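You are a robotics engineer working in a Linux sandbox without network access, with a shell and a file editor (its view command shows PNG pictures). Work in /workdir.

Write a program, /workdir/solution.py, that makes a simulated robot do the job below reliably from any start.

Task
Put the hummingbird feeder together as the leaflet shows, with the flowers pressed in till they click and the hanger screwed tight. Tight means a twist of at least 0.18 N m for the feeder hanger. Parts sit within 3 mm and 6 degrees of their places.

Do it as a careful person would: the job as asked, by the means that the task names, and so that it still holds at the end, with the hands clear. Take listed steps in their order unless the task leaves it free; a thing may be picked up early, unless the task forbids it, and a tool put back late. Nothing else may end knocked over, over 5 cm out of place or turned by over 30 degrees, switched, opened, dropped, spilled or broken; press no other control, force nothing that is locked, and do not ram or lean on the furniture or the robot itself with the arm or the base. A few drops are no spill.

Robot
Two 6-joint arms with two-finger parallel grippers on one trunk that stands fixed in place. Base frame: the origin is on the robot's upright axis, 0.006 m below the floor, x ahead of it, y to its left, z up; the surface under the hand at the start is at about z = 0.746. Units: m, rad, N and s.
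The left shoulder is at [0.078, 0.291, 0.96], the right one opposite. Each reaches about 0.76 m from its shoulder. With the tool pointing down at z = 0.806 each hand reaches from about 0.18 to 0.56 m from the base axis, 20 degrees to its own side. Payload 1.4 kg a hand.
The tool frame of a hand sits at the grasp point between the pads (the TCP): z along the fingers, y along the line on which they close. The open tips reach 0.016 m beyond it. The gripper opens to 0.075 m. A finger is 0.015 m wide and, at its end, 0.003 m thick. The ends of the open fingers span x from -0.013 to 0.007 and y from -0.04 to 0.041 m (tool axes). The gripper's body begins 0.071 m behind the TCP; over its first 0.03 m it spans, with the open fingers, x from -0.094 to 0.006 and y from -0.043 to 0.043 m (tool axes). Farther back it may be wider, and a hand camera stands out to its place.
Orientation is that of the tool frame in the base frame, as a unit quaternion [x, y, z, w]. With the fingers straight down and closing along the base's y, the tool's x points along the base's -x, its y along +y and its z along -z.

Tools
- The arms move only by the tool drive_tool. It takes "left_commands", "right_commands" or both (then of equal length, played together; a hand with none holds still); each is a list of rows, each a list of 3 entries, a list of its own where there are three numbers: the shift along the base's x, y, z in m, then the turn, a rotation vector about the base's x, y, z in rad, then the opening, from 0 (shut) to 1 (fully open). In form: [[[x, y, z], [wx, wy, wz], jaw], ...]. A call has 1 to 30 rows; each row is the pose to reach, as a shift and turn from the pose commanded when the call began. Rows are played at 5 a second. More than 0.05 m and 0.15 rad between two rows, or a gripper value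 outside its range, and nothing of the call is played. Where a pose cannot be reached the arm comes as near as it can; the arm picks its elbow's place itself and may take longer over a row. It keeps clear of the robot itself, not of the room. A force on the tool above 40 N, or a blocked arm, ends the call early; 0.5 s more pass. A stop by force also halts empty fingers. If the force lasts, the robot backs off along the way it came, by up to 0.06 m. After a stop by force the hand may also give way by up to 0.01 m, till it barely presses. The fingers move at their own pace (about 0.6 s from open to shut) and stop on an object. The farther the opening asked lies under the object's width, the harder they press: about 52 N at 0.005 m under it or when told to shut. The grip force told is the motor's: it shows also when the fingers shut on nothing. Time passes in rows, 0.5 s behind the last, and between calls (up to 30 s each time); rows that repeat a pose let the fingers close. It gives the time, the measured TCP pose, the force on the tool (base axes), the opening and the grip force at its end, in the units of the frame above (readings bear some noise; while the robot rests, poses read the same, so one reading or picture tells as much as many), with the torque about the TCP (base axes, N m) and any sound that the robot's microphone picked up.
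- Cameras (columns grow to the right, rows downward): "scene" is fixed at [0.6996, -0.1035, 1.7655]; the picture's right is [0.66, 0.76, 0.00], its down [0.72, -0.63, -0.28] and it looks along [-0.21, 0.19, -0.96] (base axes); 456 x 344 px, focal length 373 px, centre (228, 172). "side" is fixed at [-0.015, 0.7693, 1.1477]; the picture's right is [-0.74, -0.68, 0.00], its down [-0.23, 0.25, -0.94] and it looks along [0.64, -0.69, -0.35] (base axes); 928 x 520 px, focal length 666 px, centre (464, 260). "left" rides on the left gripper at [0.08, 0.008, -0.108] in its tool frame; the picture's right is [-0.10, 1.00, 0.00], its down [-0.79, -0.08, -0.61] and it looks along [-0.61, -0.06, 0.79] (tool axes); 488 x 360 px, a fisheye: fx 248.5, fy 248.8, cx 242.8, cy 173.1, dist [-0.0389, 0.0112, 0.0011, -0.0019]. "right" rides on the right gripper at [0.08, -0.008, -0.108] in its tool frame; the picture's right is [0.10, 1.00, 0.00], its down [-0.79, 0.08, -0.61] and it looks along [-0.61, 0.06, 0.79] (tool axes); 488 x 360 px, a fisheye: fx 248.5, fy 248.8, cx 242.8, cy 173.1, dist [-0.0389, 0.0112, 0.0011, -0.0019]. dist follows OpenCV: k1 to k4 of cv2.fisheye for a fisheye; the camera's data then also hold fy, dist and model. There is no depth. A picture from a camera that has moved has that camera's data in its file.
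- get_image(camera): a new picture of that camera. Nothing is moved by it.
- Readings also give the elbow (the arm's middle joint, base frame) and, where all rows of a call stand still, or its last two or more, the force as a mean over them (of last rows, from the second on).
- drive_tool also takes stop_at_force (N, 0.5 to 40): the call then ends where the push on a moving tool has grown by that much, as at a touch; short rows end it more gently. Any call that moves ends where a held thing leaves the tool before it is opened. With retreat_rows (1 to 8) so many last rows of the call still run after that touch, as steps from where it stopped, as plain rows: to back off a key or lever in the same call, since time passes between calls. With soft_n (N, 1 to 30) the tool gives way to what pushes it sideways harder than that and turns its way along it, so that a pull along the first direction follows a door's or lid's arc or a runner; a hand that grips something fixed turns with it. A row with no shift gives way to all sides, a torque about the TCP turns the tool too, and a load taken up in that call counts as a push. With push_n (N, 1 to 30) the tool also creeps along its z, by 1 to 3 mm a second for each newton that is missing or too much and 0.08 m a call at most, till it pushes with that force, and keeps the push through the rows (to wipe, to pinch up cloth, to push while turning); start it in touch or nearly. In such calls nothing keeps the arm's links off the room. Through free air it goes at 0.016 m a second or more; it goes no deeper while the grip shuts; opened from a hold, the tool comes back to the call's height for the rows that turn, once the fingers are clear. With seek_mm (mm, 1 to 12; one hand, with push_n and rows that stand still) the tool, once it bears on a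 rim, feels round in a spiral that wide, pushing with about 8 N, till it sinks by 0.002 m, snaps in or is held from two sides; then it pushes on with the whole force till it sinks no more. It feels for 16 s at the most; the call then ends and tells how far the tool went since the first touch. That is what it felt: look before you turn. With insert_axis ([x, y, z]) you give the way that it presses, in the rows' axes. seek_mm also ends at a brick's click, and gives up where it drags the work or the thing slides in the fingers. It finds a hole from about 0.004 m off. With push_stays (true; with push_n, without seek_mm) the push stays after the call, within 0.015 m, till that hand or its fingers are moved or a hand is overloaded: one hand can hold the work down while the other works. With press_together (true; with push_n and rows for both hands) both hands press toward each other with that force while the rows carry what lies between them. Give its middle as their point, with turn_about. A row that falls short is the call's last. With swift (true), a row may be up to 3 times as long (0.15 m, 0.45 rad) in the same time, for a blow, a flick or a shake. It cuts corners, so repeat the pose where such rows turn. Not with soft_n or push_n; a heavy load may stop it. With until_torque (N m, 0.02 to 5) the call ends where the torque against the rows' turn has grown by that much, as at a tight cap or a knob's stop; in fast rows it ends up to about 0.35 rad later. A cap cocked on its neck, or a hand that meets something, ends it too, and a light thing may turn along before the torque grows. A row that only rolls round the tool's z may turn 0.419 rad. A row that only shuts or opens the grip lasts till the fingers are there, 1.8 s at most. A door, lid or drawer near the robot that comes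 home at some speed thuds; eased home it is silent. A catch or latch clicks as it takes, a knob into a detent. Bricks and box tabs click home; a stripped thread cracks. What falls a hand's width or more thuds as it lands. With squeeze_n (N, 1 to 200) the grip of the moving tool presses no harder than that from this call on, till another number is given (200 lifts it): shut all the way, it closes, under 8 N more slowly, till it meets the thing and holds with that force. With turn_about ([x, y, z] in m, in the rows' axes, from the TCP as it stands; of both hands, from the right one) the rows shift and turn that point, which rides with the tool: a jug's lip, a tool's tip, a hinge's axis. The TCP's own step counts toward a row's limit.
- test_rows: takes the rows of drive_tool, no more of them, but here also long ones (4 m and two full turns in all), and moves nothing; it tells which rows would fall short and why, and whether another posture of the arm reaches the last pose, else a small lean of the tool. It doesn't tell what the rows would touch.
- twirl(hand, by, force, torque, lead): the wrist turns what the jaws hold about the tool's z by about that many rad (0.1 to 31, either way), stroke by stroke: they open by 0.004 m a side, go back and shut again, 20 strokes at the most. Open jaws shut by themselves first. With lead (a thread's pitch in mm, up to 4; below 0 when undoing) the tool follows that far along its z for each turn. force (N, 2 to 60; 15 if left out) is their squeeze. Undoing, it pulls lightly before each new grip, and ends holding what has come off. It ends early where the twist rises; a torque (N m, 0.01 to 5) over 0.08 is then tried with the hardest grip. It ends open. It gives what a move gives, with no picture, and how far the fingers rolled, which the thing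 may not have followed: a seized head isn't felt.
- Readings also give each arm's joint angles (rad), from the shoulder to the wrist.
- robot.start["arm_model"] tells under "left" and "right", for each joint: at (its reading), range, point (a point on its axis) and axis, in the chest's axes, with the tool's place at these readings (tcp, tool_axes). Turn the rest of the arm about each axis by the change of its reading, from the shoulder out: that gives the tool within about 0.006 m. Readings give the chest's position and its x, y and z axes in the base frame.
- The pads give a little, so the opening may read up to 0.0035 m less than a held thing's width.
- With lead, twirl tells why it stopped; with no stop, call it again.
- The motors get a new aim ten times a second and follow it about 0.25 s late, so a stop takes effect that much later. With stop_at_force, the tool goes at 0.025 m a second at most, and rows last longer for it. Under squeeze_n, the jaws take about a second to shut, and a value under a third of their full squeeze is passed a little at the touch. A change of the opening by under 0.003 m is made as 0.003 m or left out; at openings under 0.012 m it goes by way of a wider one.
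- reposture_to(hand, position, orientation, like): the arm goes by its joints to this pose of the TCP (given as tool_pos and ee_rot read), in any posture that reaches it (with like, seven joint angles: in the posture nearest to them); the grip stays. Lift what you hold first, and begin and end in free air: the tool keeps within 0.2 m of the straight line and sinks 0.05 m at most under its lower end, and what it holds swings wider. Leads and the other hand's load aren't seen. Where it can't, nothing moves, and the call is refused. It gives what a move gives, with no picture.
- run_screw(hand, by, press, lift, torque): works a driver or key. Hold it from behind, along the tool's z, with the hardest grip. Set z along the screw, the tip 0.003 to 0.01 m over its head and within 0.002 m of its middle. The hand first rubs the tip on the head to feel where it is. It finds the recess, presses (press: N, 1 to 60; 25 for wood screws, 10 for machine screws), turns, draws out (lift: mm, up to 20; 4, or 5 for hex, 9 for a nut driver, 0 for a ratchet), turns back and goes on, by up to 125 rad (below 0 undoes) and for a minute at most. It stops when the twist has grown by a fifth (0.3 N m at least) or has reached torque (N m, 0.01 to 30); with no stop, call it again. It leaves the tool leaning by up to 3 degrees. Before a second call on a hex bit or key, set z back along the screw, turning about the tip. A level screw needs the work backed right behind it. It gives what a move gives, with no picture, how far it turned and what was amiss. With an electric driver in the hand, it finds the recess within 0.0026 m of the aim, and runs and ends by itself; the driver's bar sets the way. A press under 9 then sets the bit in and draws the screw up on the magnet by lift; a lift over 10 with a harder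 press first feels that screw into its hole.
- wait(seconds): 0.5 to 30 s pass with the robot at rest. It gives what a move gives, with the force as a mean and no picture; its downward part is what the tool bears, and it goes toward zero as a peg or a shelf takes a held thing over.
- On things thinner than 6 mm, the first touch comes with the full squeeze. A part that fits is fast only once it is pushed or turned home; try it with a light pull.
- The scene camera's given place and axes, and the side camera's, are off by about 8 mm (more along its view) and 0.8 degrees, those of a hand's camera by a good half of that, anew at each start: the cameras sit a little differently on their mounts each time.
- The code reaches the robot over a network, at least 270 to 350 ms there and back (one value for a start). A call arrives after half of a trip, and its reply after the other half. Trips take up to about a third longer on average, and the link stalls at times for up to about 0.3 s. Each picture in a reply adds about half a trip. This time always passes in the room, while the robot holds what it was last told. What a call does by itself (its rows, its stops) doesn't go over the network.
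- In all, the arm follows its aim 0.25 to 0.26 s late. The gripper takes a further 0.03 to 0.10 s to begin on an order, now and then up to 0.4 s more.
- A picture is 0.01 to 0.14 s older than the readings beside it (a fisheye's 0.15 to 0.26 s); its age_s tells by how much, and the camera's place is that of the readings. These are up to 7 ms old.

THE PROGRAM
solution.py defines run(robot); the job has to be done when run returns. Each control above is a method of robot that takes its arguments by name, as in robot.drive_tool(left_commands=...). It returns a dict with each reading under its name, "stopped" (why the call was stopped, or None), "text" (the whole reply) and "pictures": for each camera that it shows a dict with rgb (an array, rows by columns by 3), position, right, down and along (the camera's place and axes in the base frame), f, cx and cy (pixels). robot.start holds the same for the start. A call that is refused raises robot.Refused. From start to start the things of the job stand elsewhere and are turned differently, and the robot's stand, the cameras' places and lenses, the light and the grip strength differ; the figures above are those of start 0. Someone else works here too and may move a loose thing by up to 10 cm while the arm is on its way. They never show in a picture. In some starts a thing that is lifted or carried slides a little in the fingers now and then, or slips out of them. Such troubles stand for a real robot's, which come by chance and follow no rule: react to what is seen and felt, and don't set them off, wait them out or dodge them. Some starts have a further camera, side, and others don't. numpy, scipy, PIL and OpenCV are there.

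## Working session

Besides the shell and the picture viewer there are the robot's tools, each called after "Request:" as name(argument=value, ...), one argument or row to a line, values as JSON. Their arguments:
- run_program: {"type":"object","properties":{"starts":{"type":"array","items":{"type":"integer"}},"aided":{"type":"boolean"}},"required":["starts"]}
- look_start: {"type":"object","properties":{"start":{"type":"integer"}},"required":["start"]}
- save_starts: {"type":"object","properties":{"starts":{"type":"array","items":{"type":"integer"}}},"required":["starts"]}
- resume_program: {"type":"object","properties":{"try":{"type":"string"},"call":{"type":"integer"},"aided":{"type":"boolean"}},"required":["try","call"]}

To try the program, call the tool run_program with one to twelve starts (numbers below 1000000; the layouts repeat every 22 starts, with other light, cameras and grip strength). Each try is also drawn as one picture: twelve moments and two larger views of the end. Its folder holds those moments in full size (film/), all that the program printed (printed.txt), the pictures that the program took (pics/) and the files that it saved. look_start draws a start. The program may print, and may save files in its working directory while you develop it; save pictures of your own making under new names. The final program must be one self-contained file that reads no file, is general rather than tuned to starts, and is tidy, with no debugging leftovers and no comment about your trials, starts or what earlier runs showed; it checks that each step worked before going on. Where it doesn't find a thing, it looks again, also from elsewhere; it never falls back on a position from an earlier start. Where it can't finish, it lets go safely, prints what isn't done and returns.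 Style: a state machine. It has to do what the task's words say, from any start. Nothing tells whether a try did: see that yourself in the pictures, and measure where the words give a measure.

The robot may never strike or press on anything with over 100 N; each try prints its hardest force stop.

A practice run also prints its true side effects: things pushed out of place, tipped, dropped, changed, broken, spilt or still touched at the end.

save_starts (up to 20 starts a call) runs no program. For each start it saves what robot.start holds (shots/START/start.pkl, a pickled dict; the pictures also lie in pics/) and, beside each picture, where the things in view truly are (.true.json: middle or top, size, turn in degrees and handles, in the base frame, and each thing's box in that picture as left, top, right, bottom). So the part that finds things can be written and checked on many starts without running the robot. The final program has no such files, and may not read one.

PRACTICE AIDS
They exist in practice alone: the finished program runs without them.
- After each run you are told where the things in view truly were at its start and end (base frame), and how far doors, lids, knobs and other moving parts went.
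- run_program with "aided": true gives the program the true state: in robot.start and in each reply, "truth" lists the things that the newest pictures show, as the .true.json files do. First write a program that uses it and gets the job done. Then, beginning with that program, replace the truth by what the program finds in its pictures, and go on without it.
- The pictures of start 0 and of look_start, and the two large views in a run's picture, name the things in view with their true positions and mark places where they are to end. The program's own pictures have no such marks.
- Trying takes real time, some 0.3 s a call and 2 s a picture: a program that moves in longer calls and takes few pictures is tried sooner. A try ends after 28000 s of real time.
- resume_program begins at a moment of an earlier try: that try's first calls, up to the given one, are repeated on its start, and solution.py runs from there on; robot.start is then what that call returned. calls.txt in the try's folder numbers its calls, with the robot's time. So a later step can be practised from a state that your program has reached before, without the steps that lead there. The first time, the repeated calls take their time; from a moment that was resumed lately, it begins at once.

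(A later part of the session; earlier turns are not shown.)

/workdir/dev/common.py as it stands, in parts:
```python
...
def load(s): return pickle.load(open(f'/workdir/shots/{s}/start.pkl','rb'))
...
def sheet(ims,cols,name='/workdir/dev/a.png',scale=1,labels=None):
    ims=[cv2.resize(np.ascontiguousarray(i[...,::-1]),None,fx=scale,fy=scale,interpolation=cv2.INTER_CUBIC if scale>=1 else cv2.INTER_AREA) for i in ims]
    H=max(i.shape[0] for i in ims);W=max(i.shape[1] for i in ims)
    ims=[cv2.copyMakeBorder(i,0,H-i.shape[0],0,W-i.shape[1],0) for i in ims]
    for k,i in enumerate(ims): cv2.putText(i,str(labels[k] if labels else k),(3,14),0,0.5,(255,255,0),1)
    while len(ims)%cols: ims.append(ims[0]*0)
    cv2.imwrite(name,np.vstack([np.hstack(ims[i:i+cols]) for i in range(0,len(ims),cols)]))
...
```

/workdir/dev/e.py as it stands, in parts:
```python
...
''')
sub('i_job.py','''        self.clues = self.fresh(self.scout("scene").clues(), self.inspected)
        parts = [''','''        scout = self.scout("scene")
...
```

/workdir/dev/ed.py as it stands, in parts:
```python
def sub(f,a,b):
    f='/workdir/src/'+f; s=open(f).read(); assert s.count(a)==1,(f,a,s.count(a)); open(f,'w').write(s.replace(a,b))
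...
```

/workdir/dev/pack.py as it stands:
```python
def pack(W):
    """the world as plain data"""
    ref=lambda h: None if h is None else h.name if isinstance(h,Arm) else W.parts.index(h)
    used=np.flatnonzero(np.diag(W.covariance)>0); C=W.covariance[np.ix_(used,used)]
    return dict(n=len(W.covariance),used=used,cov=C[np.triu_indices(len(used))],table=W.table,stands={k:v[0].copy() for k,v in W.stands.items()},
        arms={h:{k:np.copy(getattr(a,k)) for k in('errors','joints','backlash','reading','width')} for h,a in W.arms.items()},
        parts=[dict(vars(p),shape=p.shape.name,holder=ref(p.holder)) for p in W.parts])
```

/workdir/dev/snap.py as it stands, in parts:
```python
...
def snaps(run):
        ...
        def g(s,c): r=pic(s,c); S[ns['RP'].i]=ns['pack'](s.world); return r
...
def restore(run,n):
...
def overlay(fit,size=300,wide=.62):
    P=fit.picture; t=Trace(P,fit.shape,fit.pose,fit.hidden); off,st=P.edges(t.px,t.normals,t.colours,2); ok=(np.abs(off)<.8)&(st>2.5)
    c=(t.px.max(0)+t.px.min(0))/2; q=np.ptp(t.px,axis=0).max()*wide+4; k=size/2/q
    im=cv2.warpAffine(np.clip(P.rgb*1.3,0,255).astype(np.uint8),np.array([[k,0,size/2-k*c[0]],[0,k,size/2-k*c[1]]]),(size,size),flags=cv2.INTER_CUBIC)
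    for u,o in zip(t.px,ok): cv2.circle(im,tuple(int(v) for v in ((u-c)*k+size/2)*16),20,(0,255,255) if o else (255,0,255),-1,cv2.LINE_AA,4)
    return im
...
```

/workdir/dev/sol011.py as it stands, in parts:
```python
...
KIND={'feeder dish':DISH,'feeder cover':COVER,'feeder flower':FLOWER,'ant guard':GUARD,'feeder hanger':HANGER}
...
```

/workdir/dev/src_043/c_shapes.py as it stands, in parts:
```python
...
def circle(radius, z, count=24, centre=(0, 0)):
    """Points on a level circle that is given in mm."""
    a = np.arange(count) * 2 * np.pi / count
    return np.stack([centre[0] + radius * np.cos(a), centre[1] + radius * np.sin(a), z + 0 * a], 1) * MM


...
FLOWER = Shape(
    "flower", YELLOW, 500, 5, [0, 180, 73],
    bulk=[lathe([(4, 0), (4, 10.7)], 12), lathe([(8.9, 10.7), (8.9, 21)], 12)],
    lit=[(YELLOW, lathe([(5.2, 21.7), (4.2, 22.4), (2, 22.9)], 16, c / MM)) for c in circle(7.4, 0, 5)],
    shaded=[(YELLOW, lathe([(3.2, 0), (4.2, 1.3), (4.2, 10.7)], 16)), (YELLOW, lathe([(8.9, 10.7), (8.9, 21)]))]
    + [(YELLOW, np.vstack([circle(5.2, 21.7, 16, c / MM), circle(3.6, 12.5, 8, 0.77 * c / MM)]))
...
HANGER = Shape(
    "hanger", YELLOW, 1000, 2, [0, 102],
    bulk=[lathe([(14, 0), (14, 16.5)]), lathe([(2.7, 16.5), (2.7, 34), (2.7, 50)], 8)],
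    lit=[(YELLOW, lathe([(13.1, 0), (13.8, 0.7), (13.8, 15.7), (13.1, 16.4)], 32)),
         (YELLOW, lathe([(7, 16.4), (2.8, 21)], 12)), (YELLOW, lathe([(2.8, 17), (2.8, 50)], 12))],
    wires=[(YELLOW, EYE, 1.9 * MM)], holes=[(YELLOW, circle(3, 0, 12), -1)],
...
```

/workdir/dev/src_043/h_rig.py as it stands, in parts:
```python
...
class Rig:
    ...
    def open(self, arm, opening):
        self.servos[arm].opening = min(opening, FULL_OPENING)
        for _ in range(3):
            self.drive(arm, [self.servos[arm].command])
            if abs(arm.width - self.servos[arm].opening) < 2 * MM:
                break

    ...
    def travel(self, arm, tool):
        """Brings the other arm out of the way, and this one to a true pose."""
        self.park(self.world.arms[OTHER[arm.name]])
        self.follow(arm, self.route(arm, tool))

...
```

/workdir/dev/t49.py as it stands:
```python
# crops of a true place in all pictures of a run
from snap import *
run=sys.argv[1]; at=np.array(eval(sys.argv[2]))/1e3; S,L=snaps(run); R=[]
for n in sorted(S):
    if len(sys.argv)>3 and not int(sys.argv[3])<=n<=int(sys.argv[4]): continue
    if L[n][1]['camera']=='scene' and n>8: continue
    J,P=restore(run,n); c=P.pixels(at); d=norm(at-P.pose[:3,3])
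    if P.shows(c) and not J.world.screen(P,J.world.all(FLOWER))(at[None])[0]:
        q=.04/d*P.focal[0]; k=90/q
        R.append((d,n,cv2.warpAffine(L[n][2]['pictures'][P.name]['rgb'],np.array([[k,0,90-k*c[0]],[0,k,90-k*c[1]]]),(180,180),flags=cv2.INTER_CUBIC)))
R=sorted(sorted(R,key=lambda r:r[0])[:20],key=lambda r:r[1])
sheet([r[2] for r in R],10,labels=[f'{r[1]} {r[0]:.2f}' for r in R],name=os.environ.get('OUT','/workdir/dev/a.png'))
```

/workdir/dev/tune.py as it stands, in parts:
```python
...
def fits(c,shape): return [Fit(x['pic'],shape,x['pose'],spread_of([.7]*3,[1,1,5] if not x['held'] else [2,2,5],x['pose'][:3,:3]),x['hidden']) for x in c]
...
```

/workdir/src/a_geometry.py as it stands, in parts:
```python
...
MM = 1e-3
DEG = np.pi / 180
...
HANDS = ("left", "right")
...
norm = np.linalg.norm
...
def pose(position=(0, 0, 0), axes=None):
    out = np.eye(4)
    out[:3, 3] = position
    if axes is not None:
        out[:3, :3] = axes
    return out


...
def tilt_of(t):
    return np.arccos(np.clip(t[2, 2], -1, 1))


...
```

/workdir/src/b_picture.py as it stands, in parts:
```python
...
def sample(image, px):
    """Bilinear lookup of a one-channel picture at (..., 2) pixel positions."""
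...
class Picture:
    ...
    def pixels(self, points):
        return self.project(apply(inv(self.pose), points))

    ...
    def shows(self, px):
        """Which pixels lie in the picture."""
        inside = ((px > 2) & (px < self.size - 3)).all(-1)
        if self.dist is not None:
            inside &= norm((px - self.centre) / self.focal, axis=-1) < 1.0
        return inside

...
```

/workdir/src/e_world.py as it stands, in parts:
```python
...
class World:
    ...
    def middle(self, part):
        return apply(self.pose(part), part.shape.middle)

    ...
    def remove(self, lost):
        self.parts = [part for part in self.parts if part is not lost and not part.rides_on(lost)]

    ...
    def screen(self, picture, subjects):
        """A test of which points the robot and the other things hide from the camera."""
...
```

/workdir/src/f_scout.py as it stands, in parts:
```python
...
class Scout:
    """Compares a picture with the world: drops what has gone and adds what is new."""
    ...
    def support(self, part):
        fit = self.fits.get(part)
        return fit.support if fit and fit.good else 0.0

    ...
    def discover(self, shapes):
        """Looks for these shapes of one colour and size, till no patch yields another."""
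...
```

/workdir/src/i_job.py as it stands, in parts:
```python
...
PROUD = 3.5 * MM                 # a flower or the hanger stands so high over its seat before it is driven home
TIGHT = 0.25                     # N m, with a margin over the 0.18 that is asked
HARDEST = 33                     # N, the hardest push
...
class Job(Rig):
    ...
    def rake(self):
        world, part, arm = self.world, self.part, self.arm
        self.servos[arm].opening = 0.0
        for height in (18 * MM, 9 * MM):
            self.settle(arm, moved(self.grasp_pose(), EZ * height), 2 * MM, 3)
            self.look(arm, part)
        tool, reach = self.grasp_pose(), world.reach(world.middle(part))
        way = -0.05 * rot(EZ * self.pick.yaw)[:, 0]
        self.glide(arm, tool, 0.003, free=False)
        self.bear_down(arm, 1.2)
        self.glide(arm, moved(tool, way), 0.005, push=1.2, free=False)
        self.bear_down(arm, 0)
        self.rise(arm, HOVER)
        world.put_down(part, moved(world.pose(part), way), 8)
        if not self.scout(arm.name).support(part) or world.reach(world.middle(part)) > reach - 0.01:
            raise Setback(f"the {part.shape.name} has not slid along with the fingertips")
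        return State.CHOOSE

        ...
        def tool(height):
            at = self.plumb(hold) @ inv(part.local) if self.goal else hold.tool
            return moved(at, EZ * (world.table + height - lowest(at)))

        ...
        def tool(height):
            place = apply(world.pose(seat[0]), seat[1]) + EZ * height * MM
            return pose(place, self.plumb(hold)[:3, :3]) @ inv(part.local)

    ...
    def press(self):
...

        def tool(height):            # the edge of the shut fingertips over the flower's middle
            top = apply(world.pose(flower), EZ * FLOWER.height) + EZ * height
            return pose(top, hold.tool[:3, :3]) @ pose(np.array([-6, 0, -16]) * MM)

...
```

```bash
cd /workdir && sed -n 29,110p src/g_plan.py; cat dev/x_press.py
```

```text
class Hold(namedtuple("Hold", "point yaw pitch tilt grip roll cost arm gap", defaults=(0.0, 0.0, None, 0.0))):
    """A way to hold a part: the point between the fingers, the tool's angles and the part's tilt."""

    @property
    def tool(self):
        axes = tool_axes(self.yaw, self.pitch, self.roll)
        return pose(self.point - axes @ [self.grip.ahead, 0, self.grip.depth], axes)

    @property
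    def opening(self):
        return self.grip.width + self.gap

    @property
    def grasp(self):
        return self.arm, round((self.pitch - self.tilt) / (5 * DEG)) % 72

    def dearer(self, cost):
        return self._replace(cost=self.cost + cost)


def tilt_along(at, yaw):
    """A part's tilt, positive where its foot points along the yaw."""
    return np.arctan2(-at[0, 2] * np.cos(yaw) - at[1, 2] * np.sin(yaw), at[2, 2])


def over(value, limit, scale):
    return (np.maximum(value - limit, 0) / scale)**2


class Planner:
    """Finds the cheapest chain of grasps that brings one part to where it is wanted."""

    def __init__(self, world, part):
        self.world, self.part, self.shape = world, part, part.shape
        self.tight, self.roomy = Relief(world, 2.5 * MM, part), Relief(world, 8 * MM, part)
        rod_covered = self.shape is DISH and any(guard.holder for guard in world.all(GUARD))
        self.grip = STUD_GRIP if rod_covered else GRIPS[self.shape]
        self.next = {}           # grasp -> (cost to the end, hold in which it is let go, whether that is the goal)

    def hold(self, at, yaw, pitch):
        tilt = tilt_along(at, yaw)
        from_foot = self.shape in FOOT_GRIPS and abs(wrap(pitch - tilt)) > 100 * DEG
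        grip = FOOT_GRIPS[self.shape] if from_foot else self.grip
        return Hold(at[:3, 3] + at[:3, 2] * grip.height, yaw, pitch, tilt, grip)

    def holds(self, at, yaws=YAWS, pitches=PITCHES):
        """The ways in which the arms can hold the part at this pose."""
        return self.rate([self.hold(at, yaw, pitch) for yaw in yaws for pitch in pitches])

    def rate(self, holds):
        """Keeps the holds that are within reach and clear, each with its arm, finger gap and cost."""
        tools = np.reshape([hold.tool for hold in holds], (-1, 4, 4))
        rooms, elbows = {}, {}
        for arm in self.world.arms.values():
            joints, room = arm.posture(np.array([tools, pose(EZ * HOVER) @ tools]))
            rooms[arm], elbows[arm] = np.minimum(room[0], room[1] + 0.04), joints[..., 2].min(0)
        some = np.flatnonzero(np.maximum(*rooms.values()) > 0.01)
        crowding, gaps = np.full(len(holds), np.inf), np.zeros(len(holds))
        for cost, relief, gap in ((0, self.roomy, 20 * MM), (1, self.tight, 16 * MM), (2.5, self.tight, 9 * MM)):
            clear = relief.clearance(tools[some], gripper_at(GRIPS[self.shape].width + gap).points) > 1.5 * MM
            crowding[some[clear]], gaps[some[clear]], some = cost, gap, some[~clear]
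        rated = []
        for arm, room in rooms.items():
            for i in np.flatnonzero((room > 0.01) & (crowding < np.inf)):
                hold, bearing = holds[i], arm.kinematics.bearing(holds[i].point)
                if arm.keeps_apart(tools[i]):
                    eyes = apply(tools[i], arm.mount[:3, 3]) + np.outer([0, HOVER], EZ)
                    blind = PLATFORM.hides(hold.point, eyes, 4 * MM).any()
                    cost = (crowding[i] + 4 * blind + 0.1 / (room[i] + 0.04) + 0.25 * wrap(hold.yaw - bearing)**2
                            + ((hold.pitch - 8 * DEG) / (45 * DEG))**4
                            + over(0.9, elbows[arm][i], 0.25) + over(0.62, elbows[arm][i], 0.08)
                            + 1.5 * sum(norm((tools[i] - tool) * [1, 1, 1, 10]) < 0.5 for tool in self.part.failures))
                    rated.append(hold._replace(arm=arm, gap=gaps[i]).dearer(cost))
        return rated

    @cached_property
    def spots(self):
        """Some free places on the table, each the roomiest of its neighbourhood."""
        places = self.world.table_places()
        room = self.tight.room(places)
        worth = (np.minimum(room, self.shape.extent + 0.07) - 0.2 * np.abs(self.world.reach(places) - 0.35)
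                 - 0.06 * norm(places - self.world.middle(self.world.one(DISH))[:2], axis=1))
plain_press=Job.press
def stress(self):
    r=plain_press(self)
    if not self.part.done: return r
    world,flower,arm=self.world,self.part,self.arm; rng=np.random.default_rng(int(world.table*1e7)); count={}
    for block in range(BLOCKS):
        opening,pitch=cfg=CONFIGS[block%len(CONFIGS)]; c=count.setdefault(cfg,[0,[]])
        try:
            holds=[h for h in Planner(world,flower).holds(moved(world.pose(flower),EZ*PROUD),pitches=[pitch*DEG]) if h.arm is arm]
            if not holds: continue
            hold=min(holds,key=lambda h:h.cost+rng.uniform(0,1.5))
            def tool(h,d=np.zeros(3)):
                return pose(apply(world.pose(flower),EZ*FLOWER.height)+EZ*h+rot(EZ*hold.yaw)@d,hold.tool[:3,:3])@pose(np.array([-6,0,-16])*MM)
            self.servos[arm].opening=opening*MM
            self.travel(arm,tool(.015)); self.jostled(3,4); self.look(arm,self.dish); self.settle(arm,tool(.005),1.5*MM)
            for k in range(5):
                ds=[np.r_[rng.normal(0,2,2),0]*MM for _ in range(5)]
                path=[arm.joints_for(tool(h*MM,d)) for d in ds for h in (3.5,1,-1.5,-3,-.5,3.5)]
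                try: self.drive(arm,self.servos[arm].commands(path,0)[:30],stop_at_force=12); c[0]+=5
                except Setback as e:
                    row=int(str(e).split('row ')[1].split()[0]) if 'row ' in str(e) else 1
                    say('SPIKE',cfg,mm(arm.width),str(e)[:110],mm(ds[(row-1)//6]),arm.force); c[0]+=row//6; c[1].append(str(e).split('): ')[-1][-95:-80])
                    break
            self.rise(arm,.02)
        except Setback as e:
            say('trouble',e); self.rise(arm,.02); self.jostled(8,10); self.scout(arm.name)
    print({k:(v[0],len(v[1])) for k,v in count.items()})
    return State.DONE
Job.press=stress
BLOCKS=60; CONFIGS=[(0,15),(0,30),(8,15),(8,30)]
```

```bash
cd /workdir/dev && python3 - <<'E'
from ed import *
sub('i_job.py',"        def tool(height):            # the edge of the shut fingertips over the flower's middle","        def tool(height):            # the edges of the fingertips on both sides of the flower's middle")
sub('i_job.py',"""        self.servos[arm].opening = 0.0
        self.travel(arm, tool(0.022))""","""        self.servos[arm].opening = PRESS_OPENING
        self.travel(arm, tool(0.022))""")
sub('i_job.py',"TIGHT = 0.25 ","PRESS_OPENING = 8 * MM           # between the fingertips that press a flower\nTIGHT = 0.25 ")
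E
grep -n "PRESS_OPENING" ../src/*; OUT=/workdir/dev/a.png python3 t49.py 051_start900031 607,-233,743; OUT=/workdir/dev/b.png python3 t49.py 051_start20006 692,-177,749; ./o.sh 051_start900031 0 70; ./o.sh 051_start20006 0 60
```

```text
../src/i_job.py:29:PRESS_OPENING = 8 * MM           # between the fingertips that press a flower
../src/i_job.py:432:        self.servos[arm].opening = PRESS_OPENING
0 == SURVEY t 0
1 adopt? leaflet 0.81 [711 65 869] 2
1 adopt? cover 0.98 [383 332 750] 0
1 adopt? dish 0.93 [476 75 776] 0
1 scout scene l81 c98 d93 | miss rahf -
2 adopt? rack 0.76 [415 -225 740] 0
2 scout left c95 d89 r76 | miss ahf -
5 scout scene l79 r85 d95 c98 | miss ahf -
11 adopt? ant guard 0.59 [584 -166 741] 0
11 scout left l89 d87 c93 a59 | miss hf -
13 scout left l74 d87 r76 a72 | miss hf -
15 scout left l76 c93 d84 | miss hf -
22 adopt? flower 0.75 [361 -409 743] 0
22 adopt? flower 0.94 [266 -194 742] 0
22 scout right r77 d88 c83 a76 f75 f95 | miss hf -
24 scout right l78 d84 c87 | miss hf -
26 adopt? flower 0.83 [368 -99 743] 0
26 adopt? flower 0.71 [523 -295 743] 0
26 adopt? hanger 0.86 [491 -123 740] 102
26 scout right l68 r70 d85 a76 f82 f84 f70 h87 | miss f -
26 == SEARCH t 50
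28 scout scene l80 r85 d95 c98 a43! | miss f -
30 scout left d82 c92 | miss f -
30 == SEARCH t 62
33 scout right l70 d81 a77 h87 f83 | miss f -
33 == SEARCH t 71
36 scout left l64 d85 r80 a77 h88 f83 f79 | miss f -
36 == SEARCH t 82
38 scout left l72 d81 a79 | miss f -
38 == SEARCH t 86
40 scout left c95 d84 r82 a69 h75 | miss f -
40 == SEARCH t 89
42 scout left l68 | miss f -
42 == SEARCH t 93
44 scout left l89 c92 d86 a70 | miss f -
44 == SEARCH t 97
46 scout left c94 | miss f -
46 == SEARCH t 100
48 scout left | miss f -
48 == SEARCH t 104
50 scout scene l80 r85 d95 c98 a49 | miss f -
52 scout right r78 d84 f85 a84 f77 f56 | miss f -
52 == SEARCH t 112
54 adopt? flower 0.87 [523 -295 744] 0
54 scout right l76 d85 a76 h86 f87 | miss f -
54 == SEARCH t 116
56 scout right l80 d86 c91 a82 h76 | miss f -
56 == SEARCH t 120
58 scout right l72 d82 a71 | miss f -
58 == SEARCH t 124
60 scout right r68 d85 a76 f84 h73 f77 f71 | miss f -
60 == SEARCH t 128
62 scout right l86 a95 f80 | miss f -
62 == SEARCH t 131
64 scout right l88 r69 f82 a76 f84 f63 h76 | miss f -
64 == SEARCH t 137
66 scout right f84 f74 | miss f -
66 == SEARCH t 141
68 scout right | miss f -
68 == SEARCH t 147
68 known c[381 339 748] t0 e[-6 -3 1] T0; a[584 -162 741] t0 e[-12 -6 1] T0; f[365 -407 744] t0 e[-15 -4 1] T0; f[270 -195 744] t0 e[-12 -2 1] T0; f[368 -99 744] t0 e[-11 -3 1] T0; f[523 -29
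68 == CHOOSE t 147
69 scout scene l80 r83 d95 c98 a54 | miss f -
69 == APPROACH dish t 147
0 == SURVEY t 0
1 adopt? leaflet 0.78 [787 58 879] 1
1 adopt? rack 0.79 [478 -242 743] 1
1 adopt? cover 0.97 [544 233 753] 0
1 adopt? dish 0.71 [478 -22 779] 0
1 scout scene l78 r79 c97 d86 | miss ahf -
4 scout scene l78 r83 d95 c97 | miss ahf -
10 adopt? ant guard 0.79 [525 -225 745] 0
10 scout left r67 l79 d87 c92 a82 | miss hf -
12 scout left l70 d86 r73 a74 | miss hf -
14 scout left l80 d78 c90 | miss hf -
21 adopt? flower 0.80 [456 -383 748] 0
21 scout right r69 d87 c78 a46! f81 | miss hf -
23 scout right l84 d86 c90 a69 | miss hf -
25 adopt? ant guard 0.65 [524 -228 746] 0
25 adopt? flower 0.73 [582 -359 749] 0
25 scout right l65 r61 d85 a65 f73 f77 | miss hf -
25 == SEARCH t 51
27 adopt? ant guard 0.64 [524 -226 744] 1
27 adopt? hanger 0.77 [558 -428 747] 102
27 scout right l78 a64 f85 h77 | miss f -
27 == SEARCH t 55
29 scout scene l77 r84 d95 c96 a71 | miss f -
31 scout left d81 c88 | miss f -
31 == SEARCH t 67
33 scout left l68 d85 r65 c91 | miss f -
33 == SEARCH t 71
36 scout right l80 d82 a72 h74 f78 | miss f -
36 == SEARCH t 82
38 adopt? flower 0.67 [682 -278 748] 180
38 scout right l86 d69 f64 | miss f -
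40 adopt? flower 0.59 [683 -277 749] 180
40 scout right l82 d75 c88 f59 | miss f -
40 == SEARCH t 90
43 scout left l70 c82 d77 | miss f -
43 == SEARCH t 104
45 scout left d85 c89 r51 a87 | miss f -
45 == SEARCH t 108
47 scout left l71 c94 | miss f -
47 == SEARCH t 111
49 scout left l74 d86 c87 | miss f -
49 == SEARCH t 116
51 scout left c92 | miss f -
51 == SEARCH t 120
53 scout left | miss f -
53 == SEARCH t 123
55 scout scene l77 r83 d95 c97 a72 | miss f -
57 scout right r68 d81 a38! f60 h79 | miss f -
57 == SEARCH t 130
59 scout right l80 d84 c95 a76 f54 | miss f -
59 == SEARCH t 134
```

View /workdir/dev/a.png

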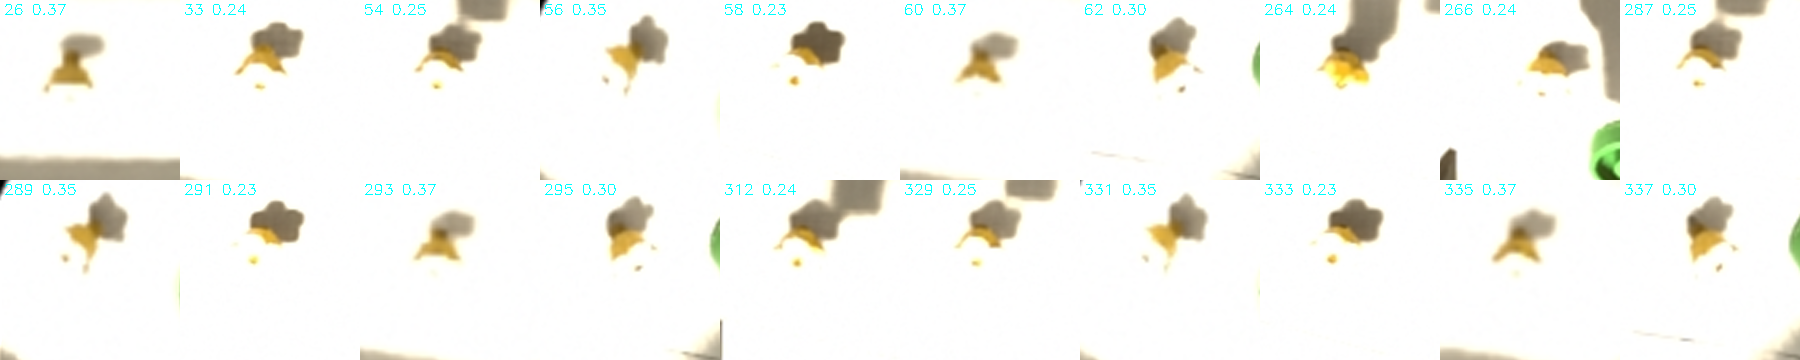

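View /workdir/dev/b.png

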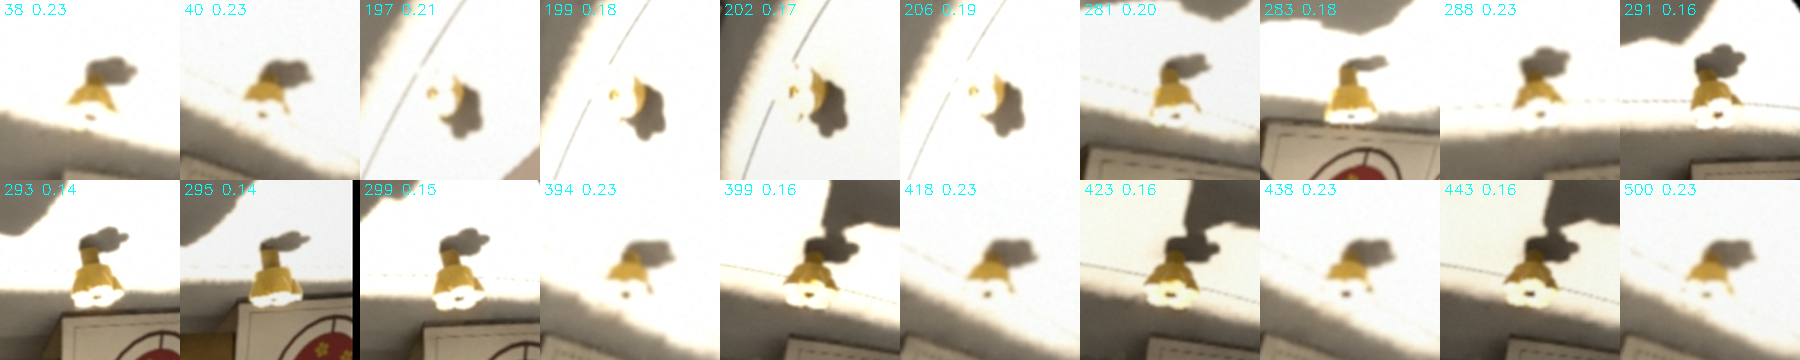

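```bash
cd /workdir/dev && nproc; free -g | head -2; cat aid.py lib.py; grep -n "def known" -A12 trace.py rec.py | head -40; python3 - <<'E'
from snap import *
J,P=restore('051_start900031',33)
for t in J.truth: print(t)
E
ls ../runs | tail -60 | tr '\n' ' '
```

```text
2
               total        used        free      shared  buff/cache   available
Mem:               3           0           3           0           0           3
KIND={'feeder dish':DISH,'feeder cover':COVER,'feeder flower':FLOWER,'ant guard':GUARD,'feeder hanger':HANGER}
def true_pose(t):
    R=rot(EZ*t['yaw']*DEG)@rot(EX*t['tilt']*DEG)
    return pose(np.array(t['centre'])-R@KIND[t['name']].middle,R)
def draw(pic,items,S=3):
    im=cv2.resize(np.clip(pic.rgb,0,255).astype(np.uint8),None,fx=S,fy=S,interpolation=cv2.INTER_CUBIC)
    for px,col in items:
        for u in px: cv2.circle(im,tuple(int(v) for v in np.round(((u+0.5)*S-0.5)*16)),12,col,-1,cv2.LINE_AA,4)
    return im
import os
os.environ['OMP_NUM_THREADS']='1';os.environ['OPENBLAS_NUM_THREADS']='1'
from common import *
for f in sorted(glob.glob('/workdir/src/*.py')): exec(compile(open(f).read(),f,'exec'))
exec(open('/workdir/dev/aid.py').read())
{'name': 'feeder dish', 'centre': [0.486, 0.085, 0.772], 'size': [0.187, 0.187, 0.081], 'yaw': -35.0, 'tilt': 0, 'foot_top_z': [0.732, 0.813]}
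{'name': 'feeder cover', 'centre': [0.387, 0.342, 0.747], 'size': [0.136, 0.136, 0.031], 'yaw': 4.0, 'tilt': 0, 'foot_top_z': [0.732, 0.763]}
{'name': 'ant guard', 'centre': [0.596, -0.156, 0.74], 'size': [0.048, 0.048, 0.016], 'yaw': -139.0, 'tilt': 0, 'foot_top_z': [0.732, 0.748]}
{'name': 'feeder flower', 'centre': [0.379, -0.096, 0.743], 'size': [0.024, 0.024, 0.023], 'yaw': 47.0, 'tilt': 0, 'foot_top_z': [0.732, 0.755]}
{'name': 'feeder flower', 'centre': [0.607, -0.233, 0.743], 'size': [0.024, 0.024, 0.023], 'yaw': -19.0, 'tilt': 0, 'foot_top_z': [0.732, 0.755]}
{'name': 'feeder flower', 'centre': [0.38, -0.403, 0.743], 'size': [0.024, 0.024, 0.023], 'yaw': -6.0, 'tilt': 0, 'foot_top_z': [0.732, 0.755]}
{'name': 'feeder flower', 'centre': [0.282, -0.193, 0.743], 'size': [0.024, 0.024, 0.023], 'yaw': -132.0, 'tilt': 0, 'foot_top_z': [0.732, 0.755]}
{'name': 'feeder flower', 'centre': [0.536, -0.289, 0.743], 'size': [0.024, 0.024, 0.023], 'yaw': 36.0, 'tilt': 0, 'foot_top_z': [0.732, 0.755]}
{'name': 'feeder hanger', 'centre': [0.5, -0.12, 0.741], 'size': [0.028, 0.028, 0.074], 'yaw': -167.0, 'tilt': 102, 'foot_top_z': [0.719, 0.762]}
040_start5029 040_start5032 040_start5033 040_start5034 040_start5035 040_start5037 041_start6007 041_start6008 041_start6009 041_start6010 041_start6011 041_start6012 041_start6013 041_start6015 041_start6018 041_start6020 041_start6021 041_start6026 042_start6028 042_start6030 042_start6032 042_start6036 042_start6038 042_start6039 042_start6041 042_start6044 042_start6045 042_start6046 042_start6047 042_start6048 043_start7018 043_start7019 043_start7020 043_start7021 043_start7022 043_start7023 043_start7024 043_start7025 043_start7026 043_start7027 043_start7028 044_start7019 044_start7020 044_start7024 044_start7026 048_start7024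 049_start7024 050_start7024 051_start113 051_start20006 051_start20012 051_start20019 051_start29 051_start49 051_start7019 051_start900031 052_start29 052_start49 052_start7023 052_start7024 
```

```bash
cd /workdir/dev && cat > t50.py <<'E'
# list pictures with loose small parts in glare
from snap import *
cases={}
for run in sorted(os.path.basename(d) for d in glob.glob('/workdir/runs/0[45]*') if os.path.exists(d+'/snaps.pkl') and '052' not in d):
    S,L=snaps(run); out=[]; last=None
    for n in sorted(S):
        if L[n][1]['camera'] not in HANDS: continue
        ts=[t for t in L[n][2].get('truth',[]) if t['name'] in ('feeder flower','feeder hanger') and t['centre'][2]<S[n]['table']+.02]
        if not ts or (np.asarray(L[n][2]['pictures'][L[n][1]['camera']]['rgb'])[::4,::4].mean(-1)>240).mean()<.01: continue
        J,P=restore(run,n); g=[]
        for t in ts:
            at=np.array(t['centre']); d=norm(at-P.pose[:3,3]); c=P.pixels(at)
            if d<.32 and P.shows(c) and not J.world.screen(P,[p for p in J.world.parts if p.shape in (FLOWER,HANGER)])(at[None])[0]:
                px=P.pixels(at+np.vstack([circle(r,0,12) for r in (6,12,20,28)])); s=(sample(P.rgb.mean(-1),px)>240).mean()
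                if s>.3: g.append((t['name'][7],t['tilt']))
        if g: out.append((n,g))
    print(run,len(out),set(x for _,g in out for x in g),flush=True); cases[run]=out
pickle.dump(cases,open('t50.pkl','wb'))
E
time python3 t50.py | grep -v " 0 set"
```

```text
042_start6047 2 {('f', 0)}
044_start7019 2 {('f', 0)}
051_start113 12 {('f', 0)}
051_start20006 46 {('f', 0)}
051_start20019 21 {('f', 0)}
051_start49 14 {('f', 0)}
051_start7019 1 {('f', 0)}
051_start900031 14 {('f', 0)}
real	1m33.954s
user	1m29.994s
sys	0m2.648s
```

```bash
cd /workdir/dev && cat > t51.py <<'E'
# discovery of loose flowers/hanger from scratch: glare cases (g) or normal cases (n)
from snap import *
from collections import Counter
mode=sys.argv[1]; verbose=len(sys.argv)>2
if mode=='g': cases={r:[n for n,_ in v] for r,v in pickle.load(open('t50.pkl','rb')).items() if v}
else: cases={os.path.basename(d):None for d in sorted(glob.glob('/workdir/runs/042*')+glob.glob('/workdir/runs/041*')[:6]+glob.glob('/workdir/runs/051*'))}
tot=Counter(); ims=[]; lab=[]
for run,ns in cases.items():
    S,L=snaps(run); c=Counter(); line=[]
    if ns is None:
        ns=[n for n in sorted(S) if L[n][1]['camera'] in HANDS and n>10 and any(t['name'] in ('feeder flower','feeder hanger') and t['centre'][2]<S[n]['table']+.02 for t in L[n][2].get('truth',[]))]
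        ns=ns[::max(len(ns)//10,1)][:10]
    for n in ns:
        J,P=restore(run,n); W=J.world
        for p in [p for p in W.parts if p.shape in (FLOWER,HANGER) and p.holder is None]: W.remove(p)
        W.fallen=set(); sc=Scout(W,P); sc.discover([HANGER,FLOWER])
        found=[p for p in W.parts if p.shape in (FLOWER,HANGER) and p.holder is None]
        for t in J.truth:
            at=np.array(t['centre']); sh=KIND[t['name']]
            if sh not in (FLOWER,HANGER): continue
            m=[p for p in found if p.shape is sh and norm(W.middle(p)-at)<.03 and abs(tilt_of(W.pose(p))/DEG-t['tilt'])<20]
            if m: found.remove(m[0])
            if at[2]<W.table+.02 and norm(at-P.pose[:3,3])<.32 and P.shows(P.pixels(at)) and not W.screen(P,[p for p in W.parts if p.shape in (FLOWER,HANGER)])(at[None])[0]:
                px=P.pixels(at+np.vstack([circle(r,0,12) for r in (6,12,20,28)])); g='G' if (sample(P.rgb.mean(-1),px)>240).mean()>.3 else 'N'
                c[g+('ok' if m else 'miss')]+=1
                if g=='G':
                    line.append(f'{n}:{int(100*sc.support(m[0])) if m else "-"}')
                    if m and verbose: ims.append(overlay(sc.fits[m[0]],180)); lab.append(f'{run[9:]} {n} {sc.support(m[0]):.2f}')
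        c['false']+=len(found); line+=[f'{n}:F{p.shape.name[0]}{tilt_of(W.pose(p))/DEG:.0f}/{int(100*sc.support(p))}' for p in found]
    print(run,dict(c),' '.join(line),flush=True); tot+=c
print(dict(tot))
if ims: k=max(len(ims)//30,1); sheet(ims[::k][:30],10,labels=lab[::k][:30])
E
(python3 t51.py n > n0.txt &) ; time python3 t51.py g; sleep 100; tail -30 n0.txt
```

```text
042_start6047 {'Gok': 2, 'Nok': 2, 'false': 0} 52:71 54:73
044_start7019 {'Gmiss': 2, 'false': 0, 'Nok': 1} 35:- 356:-
051_start113 {'Gmiss': 12, 'Nok': 12, 'Nmiss': 1, 'false': 1} 25:- 31:- 38:- 42:- 63:- 65:- 67:- 269:- 273:- 280:- 301:- 303:- 303:Ff73/56
051_start20006 {'Nok': 19, 'Gmiss': 70, 'false': 10, 'Nmiss': 1} 25:- 27:- 27:- 36:- 36:- 38:- 38:- 38:- 38:Ff180/63 40:- 40:- 40:- 40:Ff180/57 61:- 61:- 61:- 65:- 74:- 79:- 79:Ff180/59 83:- 161:- 161:- 161:Ff180/58 163:- 163:- 167:- 167:- 171:- 171:- 197:- 197:- 197:- 199:- 199:- 199:- 202:- 202:- 202:- 206:- 206:- 281:- 281:- 281:Ff180/57 283:- 283:- 288:- 288:- 291:- 291:- 291:Ff180/63 293:- 293:- 293:Ff180/59 295:- 299:- 371:- 392:- 394:- 396:- 396:Ff180/66 399:- 403:- 405:- 416:- 418:- 420:- 420:Ff180/63 427:- 436:- 438:- 440:- 440:Ff180/59 447:- 456:- 477:- 498:- 500:- 502:- 521:-
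051_start20019 {'Nok': 26, 'Gmiss': 21, 'false': 0} 26:- 32:- 39:- 49:- 51:- 68:- 70:- 137:- 139:- 142:- 150:- 160:- 174:- 176:- 179:- 188:- 197:- 200:- 202:- 204:- 208:-
051_start49 {'Gmiss': 13, 'false': 4, 'Nok': 12} 14:- 25:Ff74/60 31:- 33:- 35:- 52:- 55:- 71:- 71:Ff180/58 73:- 75:- 75:Ff73/48 79:- 116:- 116:Ff73/59 118:- 257:-
051_start7019 {'Gmiss': 1, 'false': 0} 53:-
051_start900031 {'Nok': 12, 'Gok': 2, 'false': 0, 'Gmiss': 13} 26:70 33:- 54:- 58:- 62:- 62:80 264:- 266:- 287:- 291:- 295:- 312:- 329:- 333:- 337:-
{'Gok': 4, 'Nok': 84, 'Gmiss': 132, 'Nmiss': 2, 'false': 15}
041_start6007 {'false': 0, 'Nok': 11} 
041_start6010 {'false': 1, 'Nok': 4} 90:Ff73/55
041_start6011 {'false': 0, 'Nok': 5, 'Nmiss': 1} 
041_start6013 {'Nok': 8, 'false': 0, 'Nmiss': 1} 
041_start6021 {'false': 0, 'Nok': 8, 'Nmiss': 1} 
041_start6026 {'false': 0, 'Nok': 10} 
042_start6028 {'Nok': 8, 'false': 0} 
042_start6030 {'false': 0, 'Nok': 4, 'Nmiss': 3} 
042_start6032 {'false': 0, 'Nok': 6} 
042_start6036 {'false': 0, 'Nok': 2} 
042_start6038 {'false': 0, 'Nok': 10} 
042_start6039 {'false': 0, 'Nok': 9} 
042_start6041 {'false': 0, 'Nok': 6, 'Nmiss': 1} 
042_start6044 {'false': 0, 'Nok': 1} 
042_start6045 {'Nok': 11, 'false': 0, 'Nmiss': 3} 
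042_start6046 {'false': 0, 'Nok': 10} 
042_start6047 {'Nok': 4, 'false': 0, 'Nmiss': 1} 
042_start6048 {'Nok': 11, 'false': 1} 30:Ff73/58
051_start113 {'Nok': 9, 'false': 0, 'Nmiss': 1, 'Gmiss': 1} 65:-
051_start20006 {'false': 0, 'Nok': 1, 'Gmiss': 2} 283:- 283:-
real	4m21.052s
user	4m14.736s
sys	0m0.792s
```

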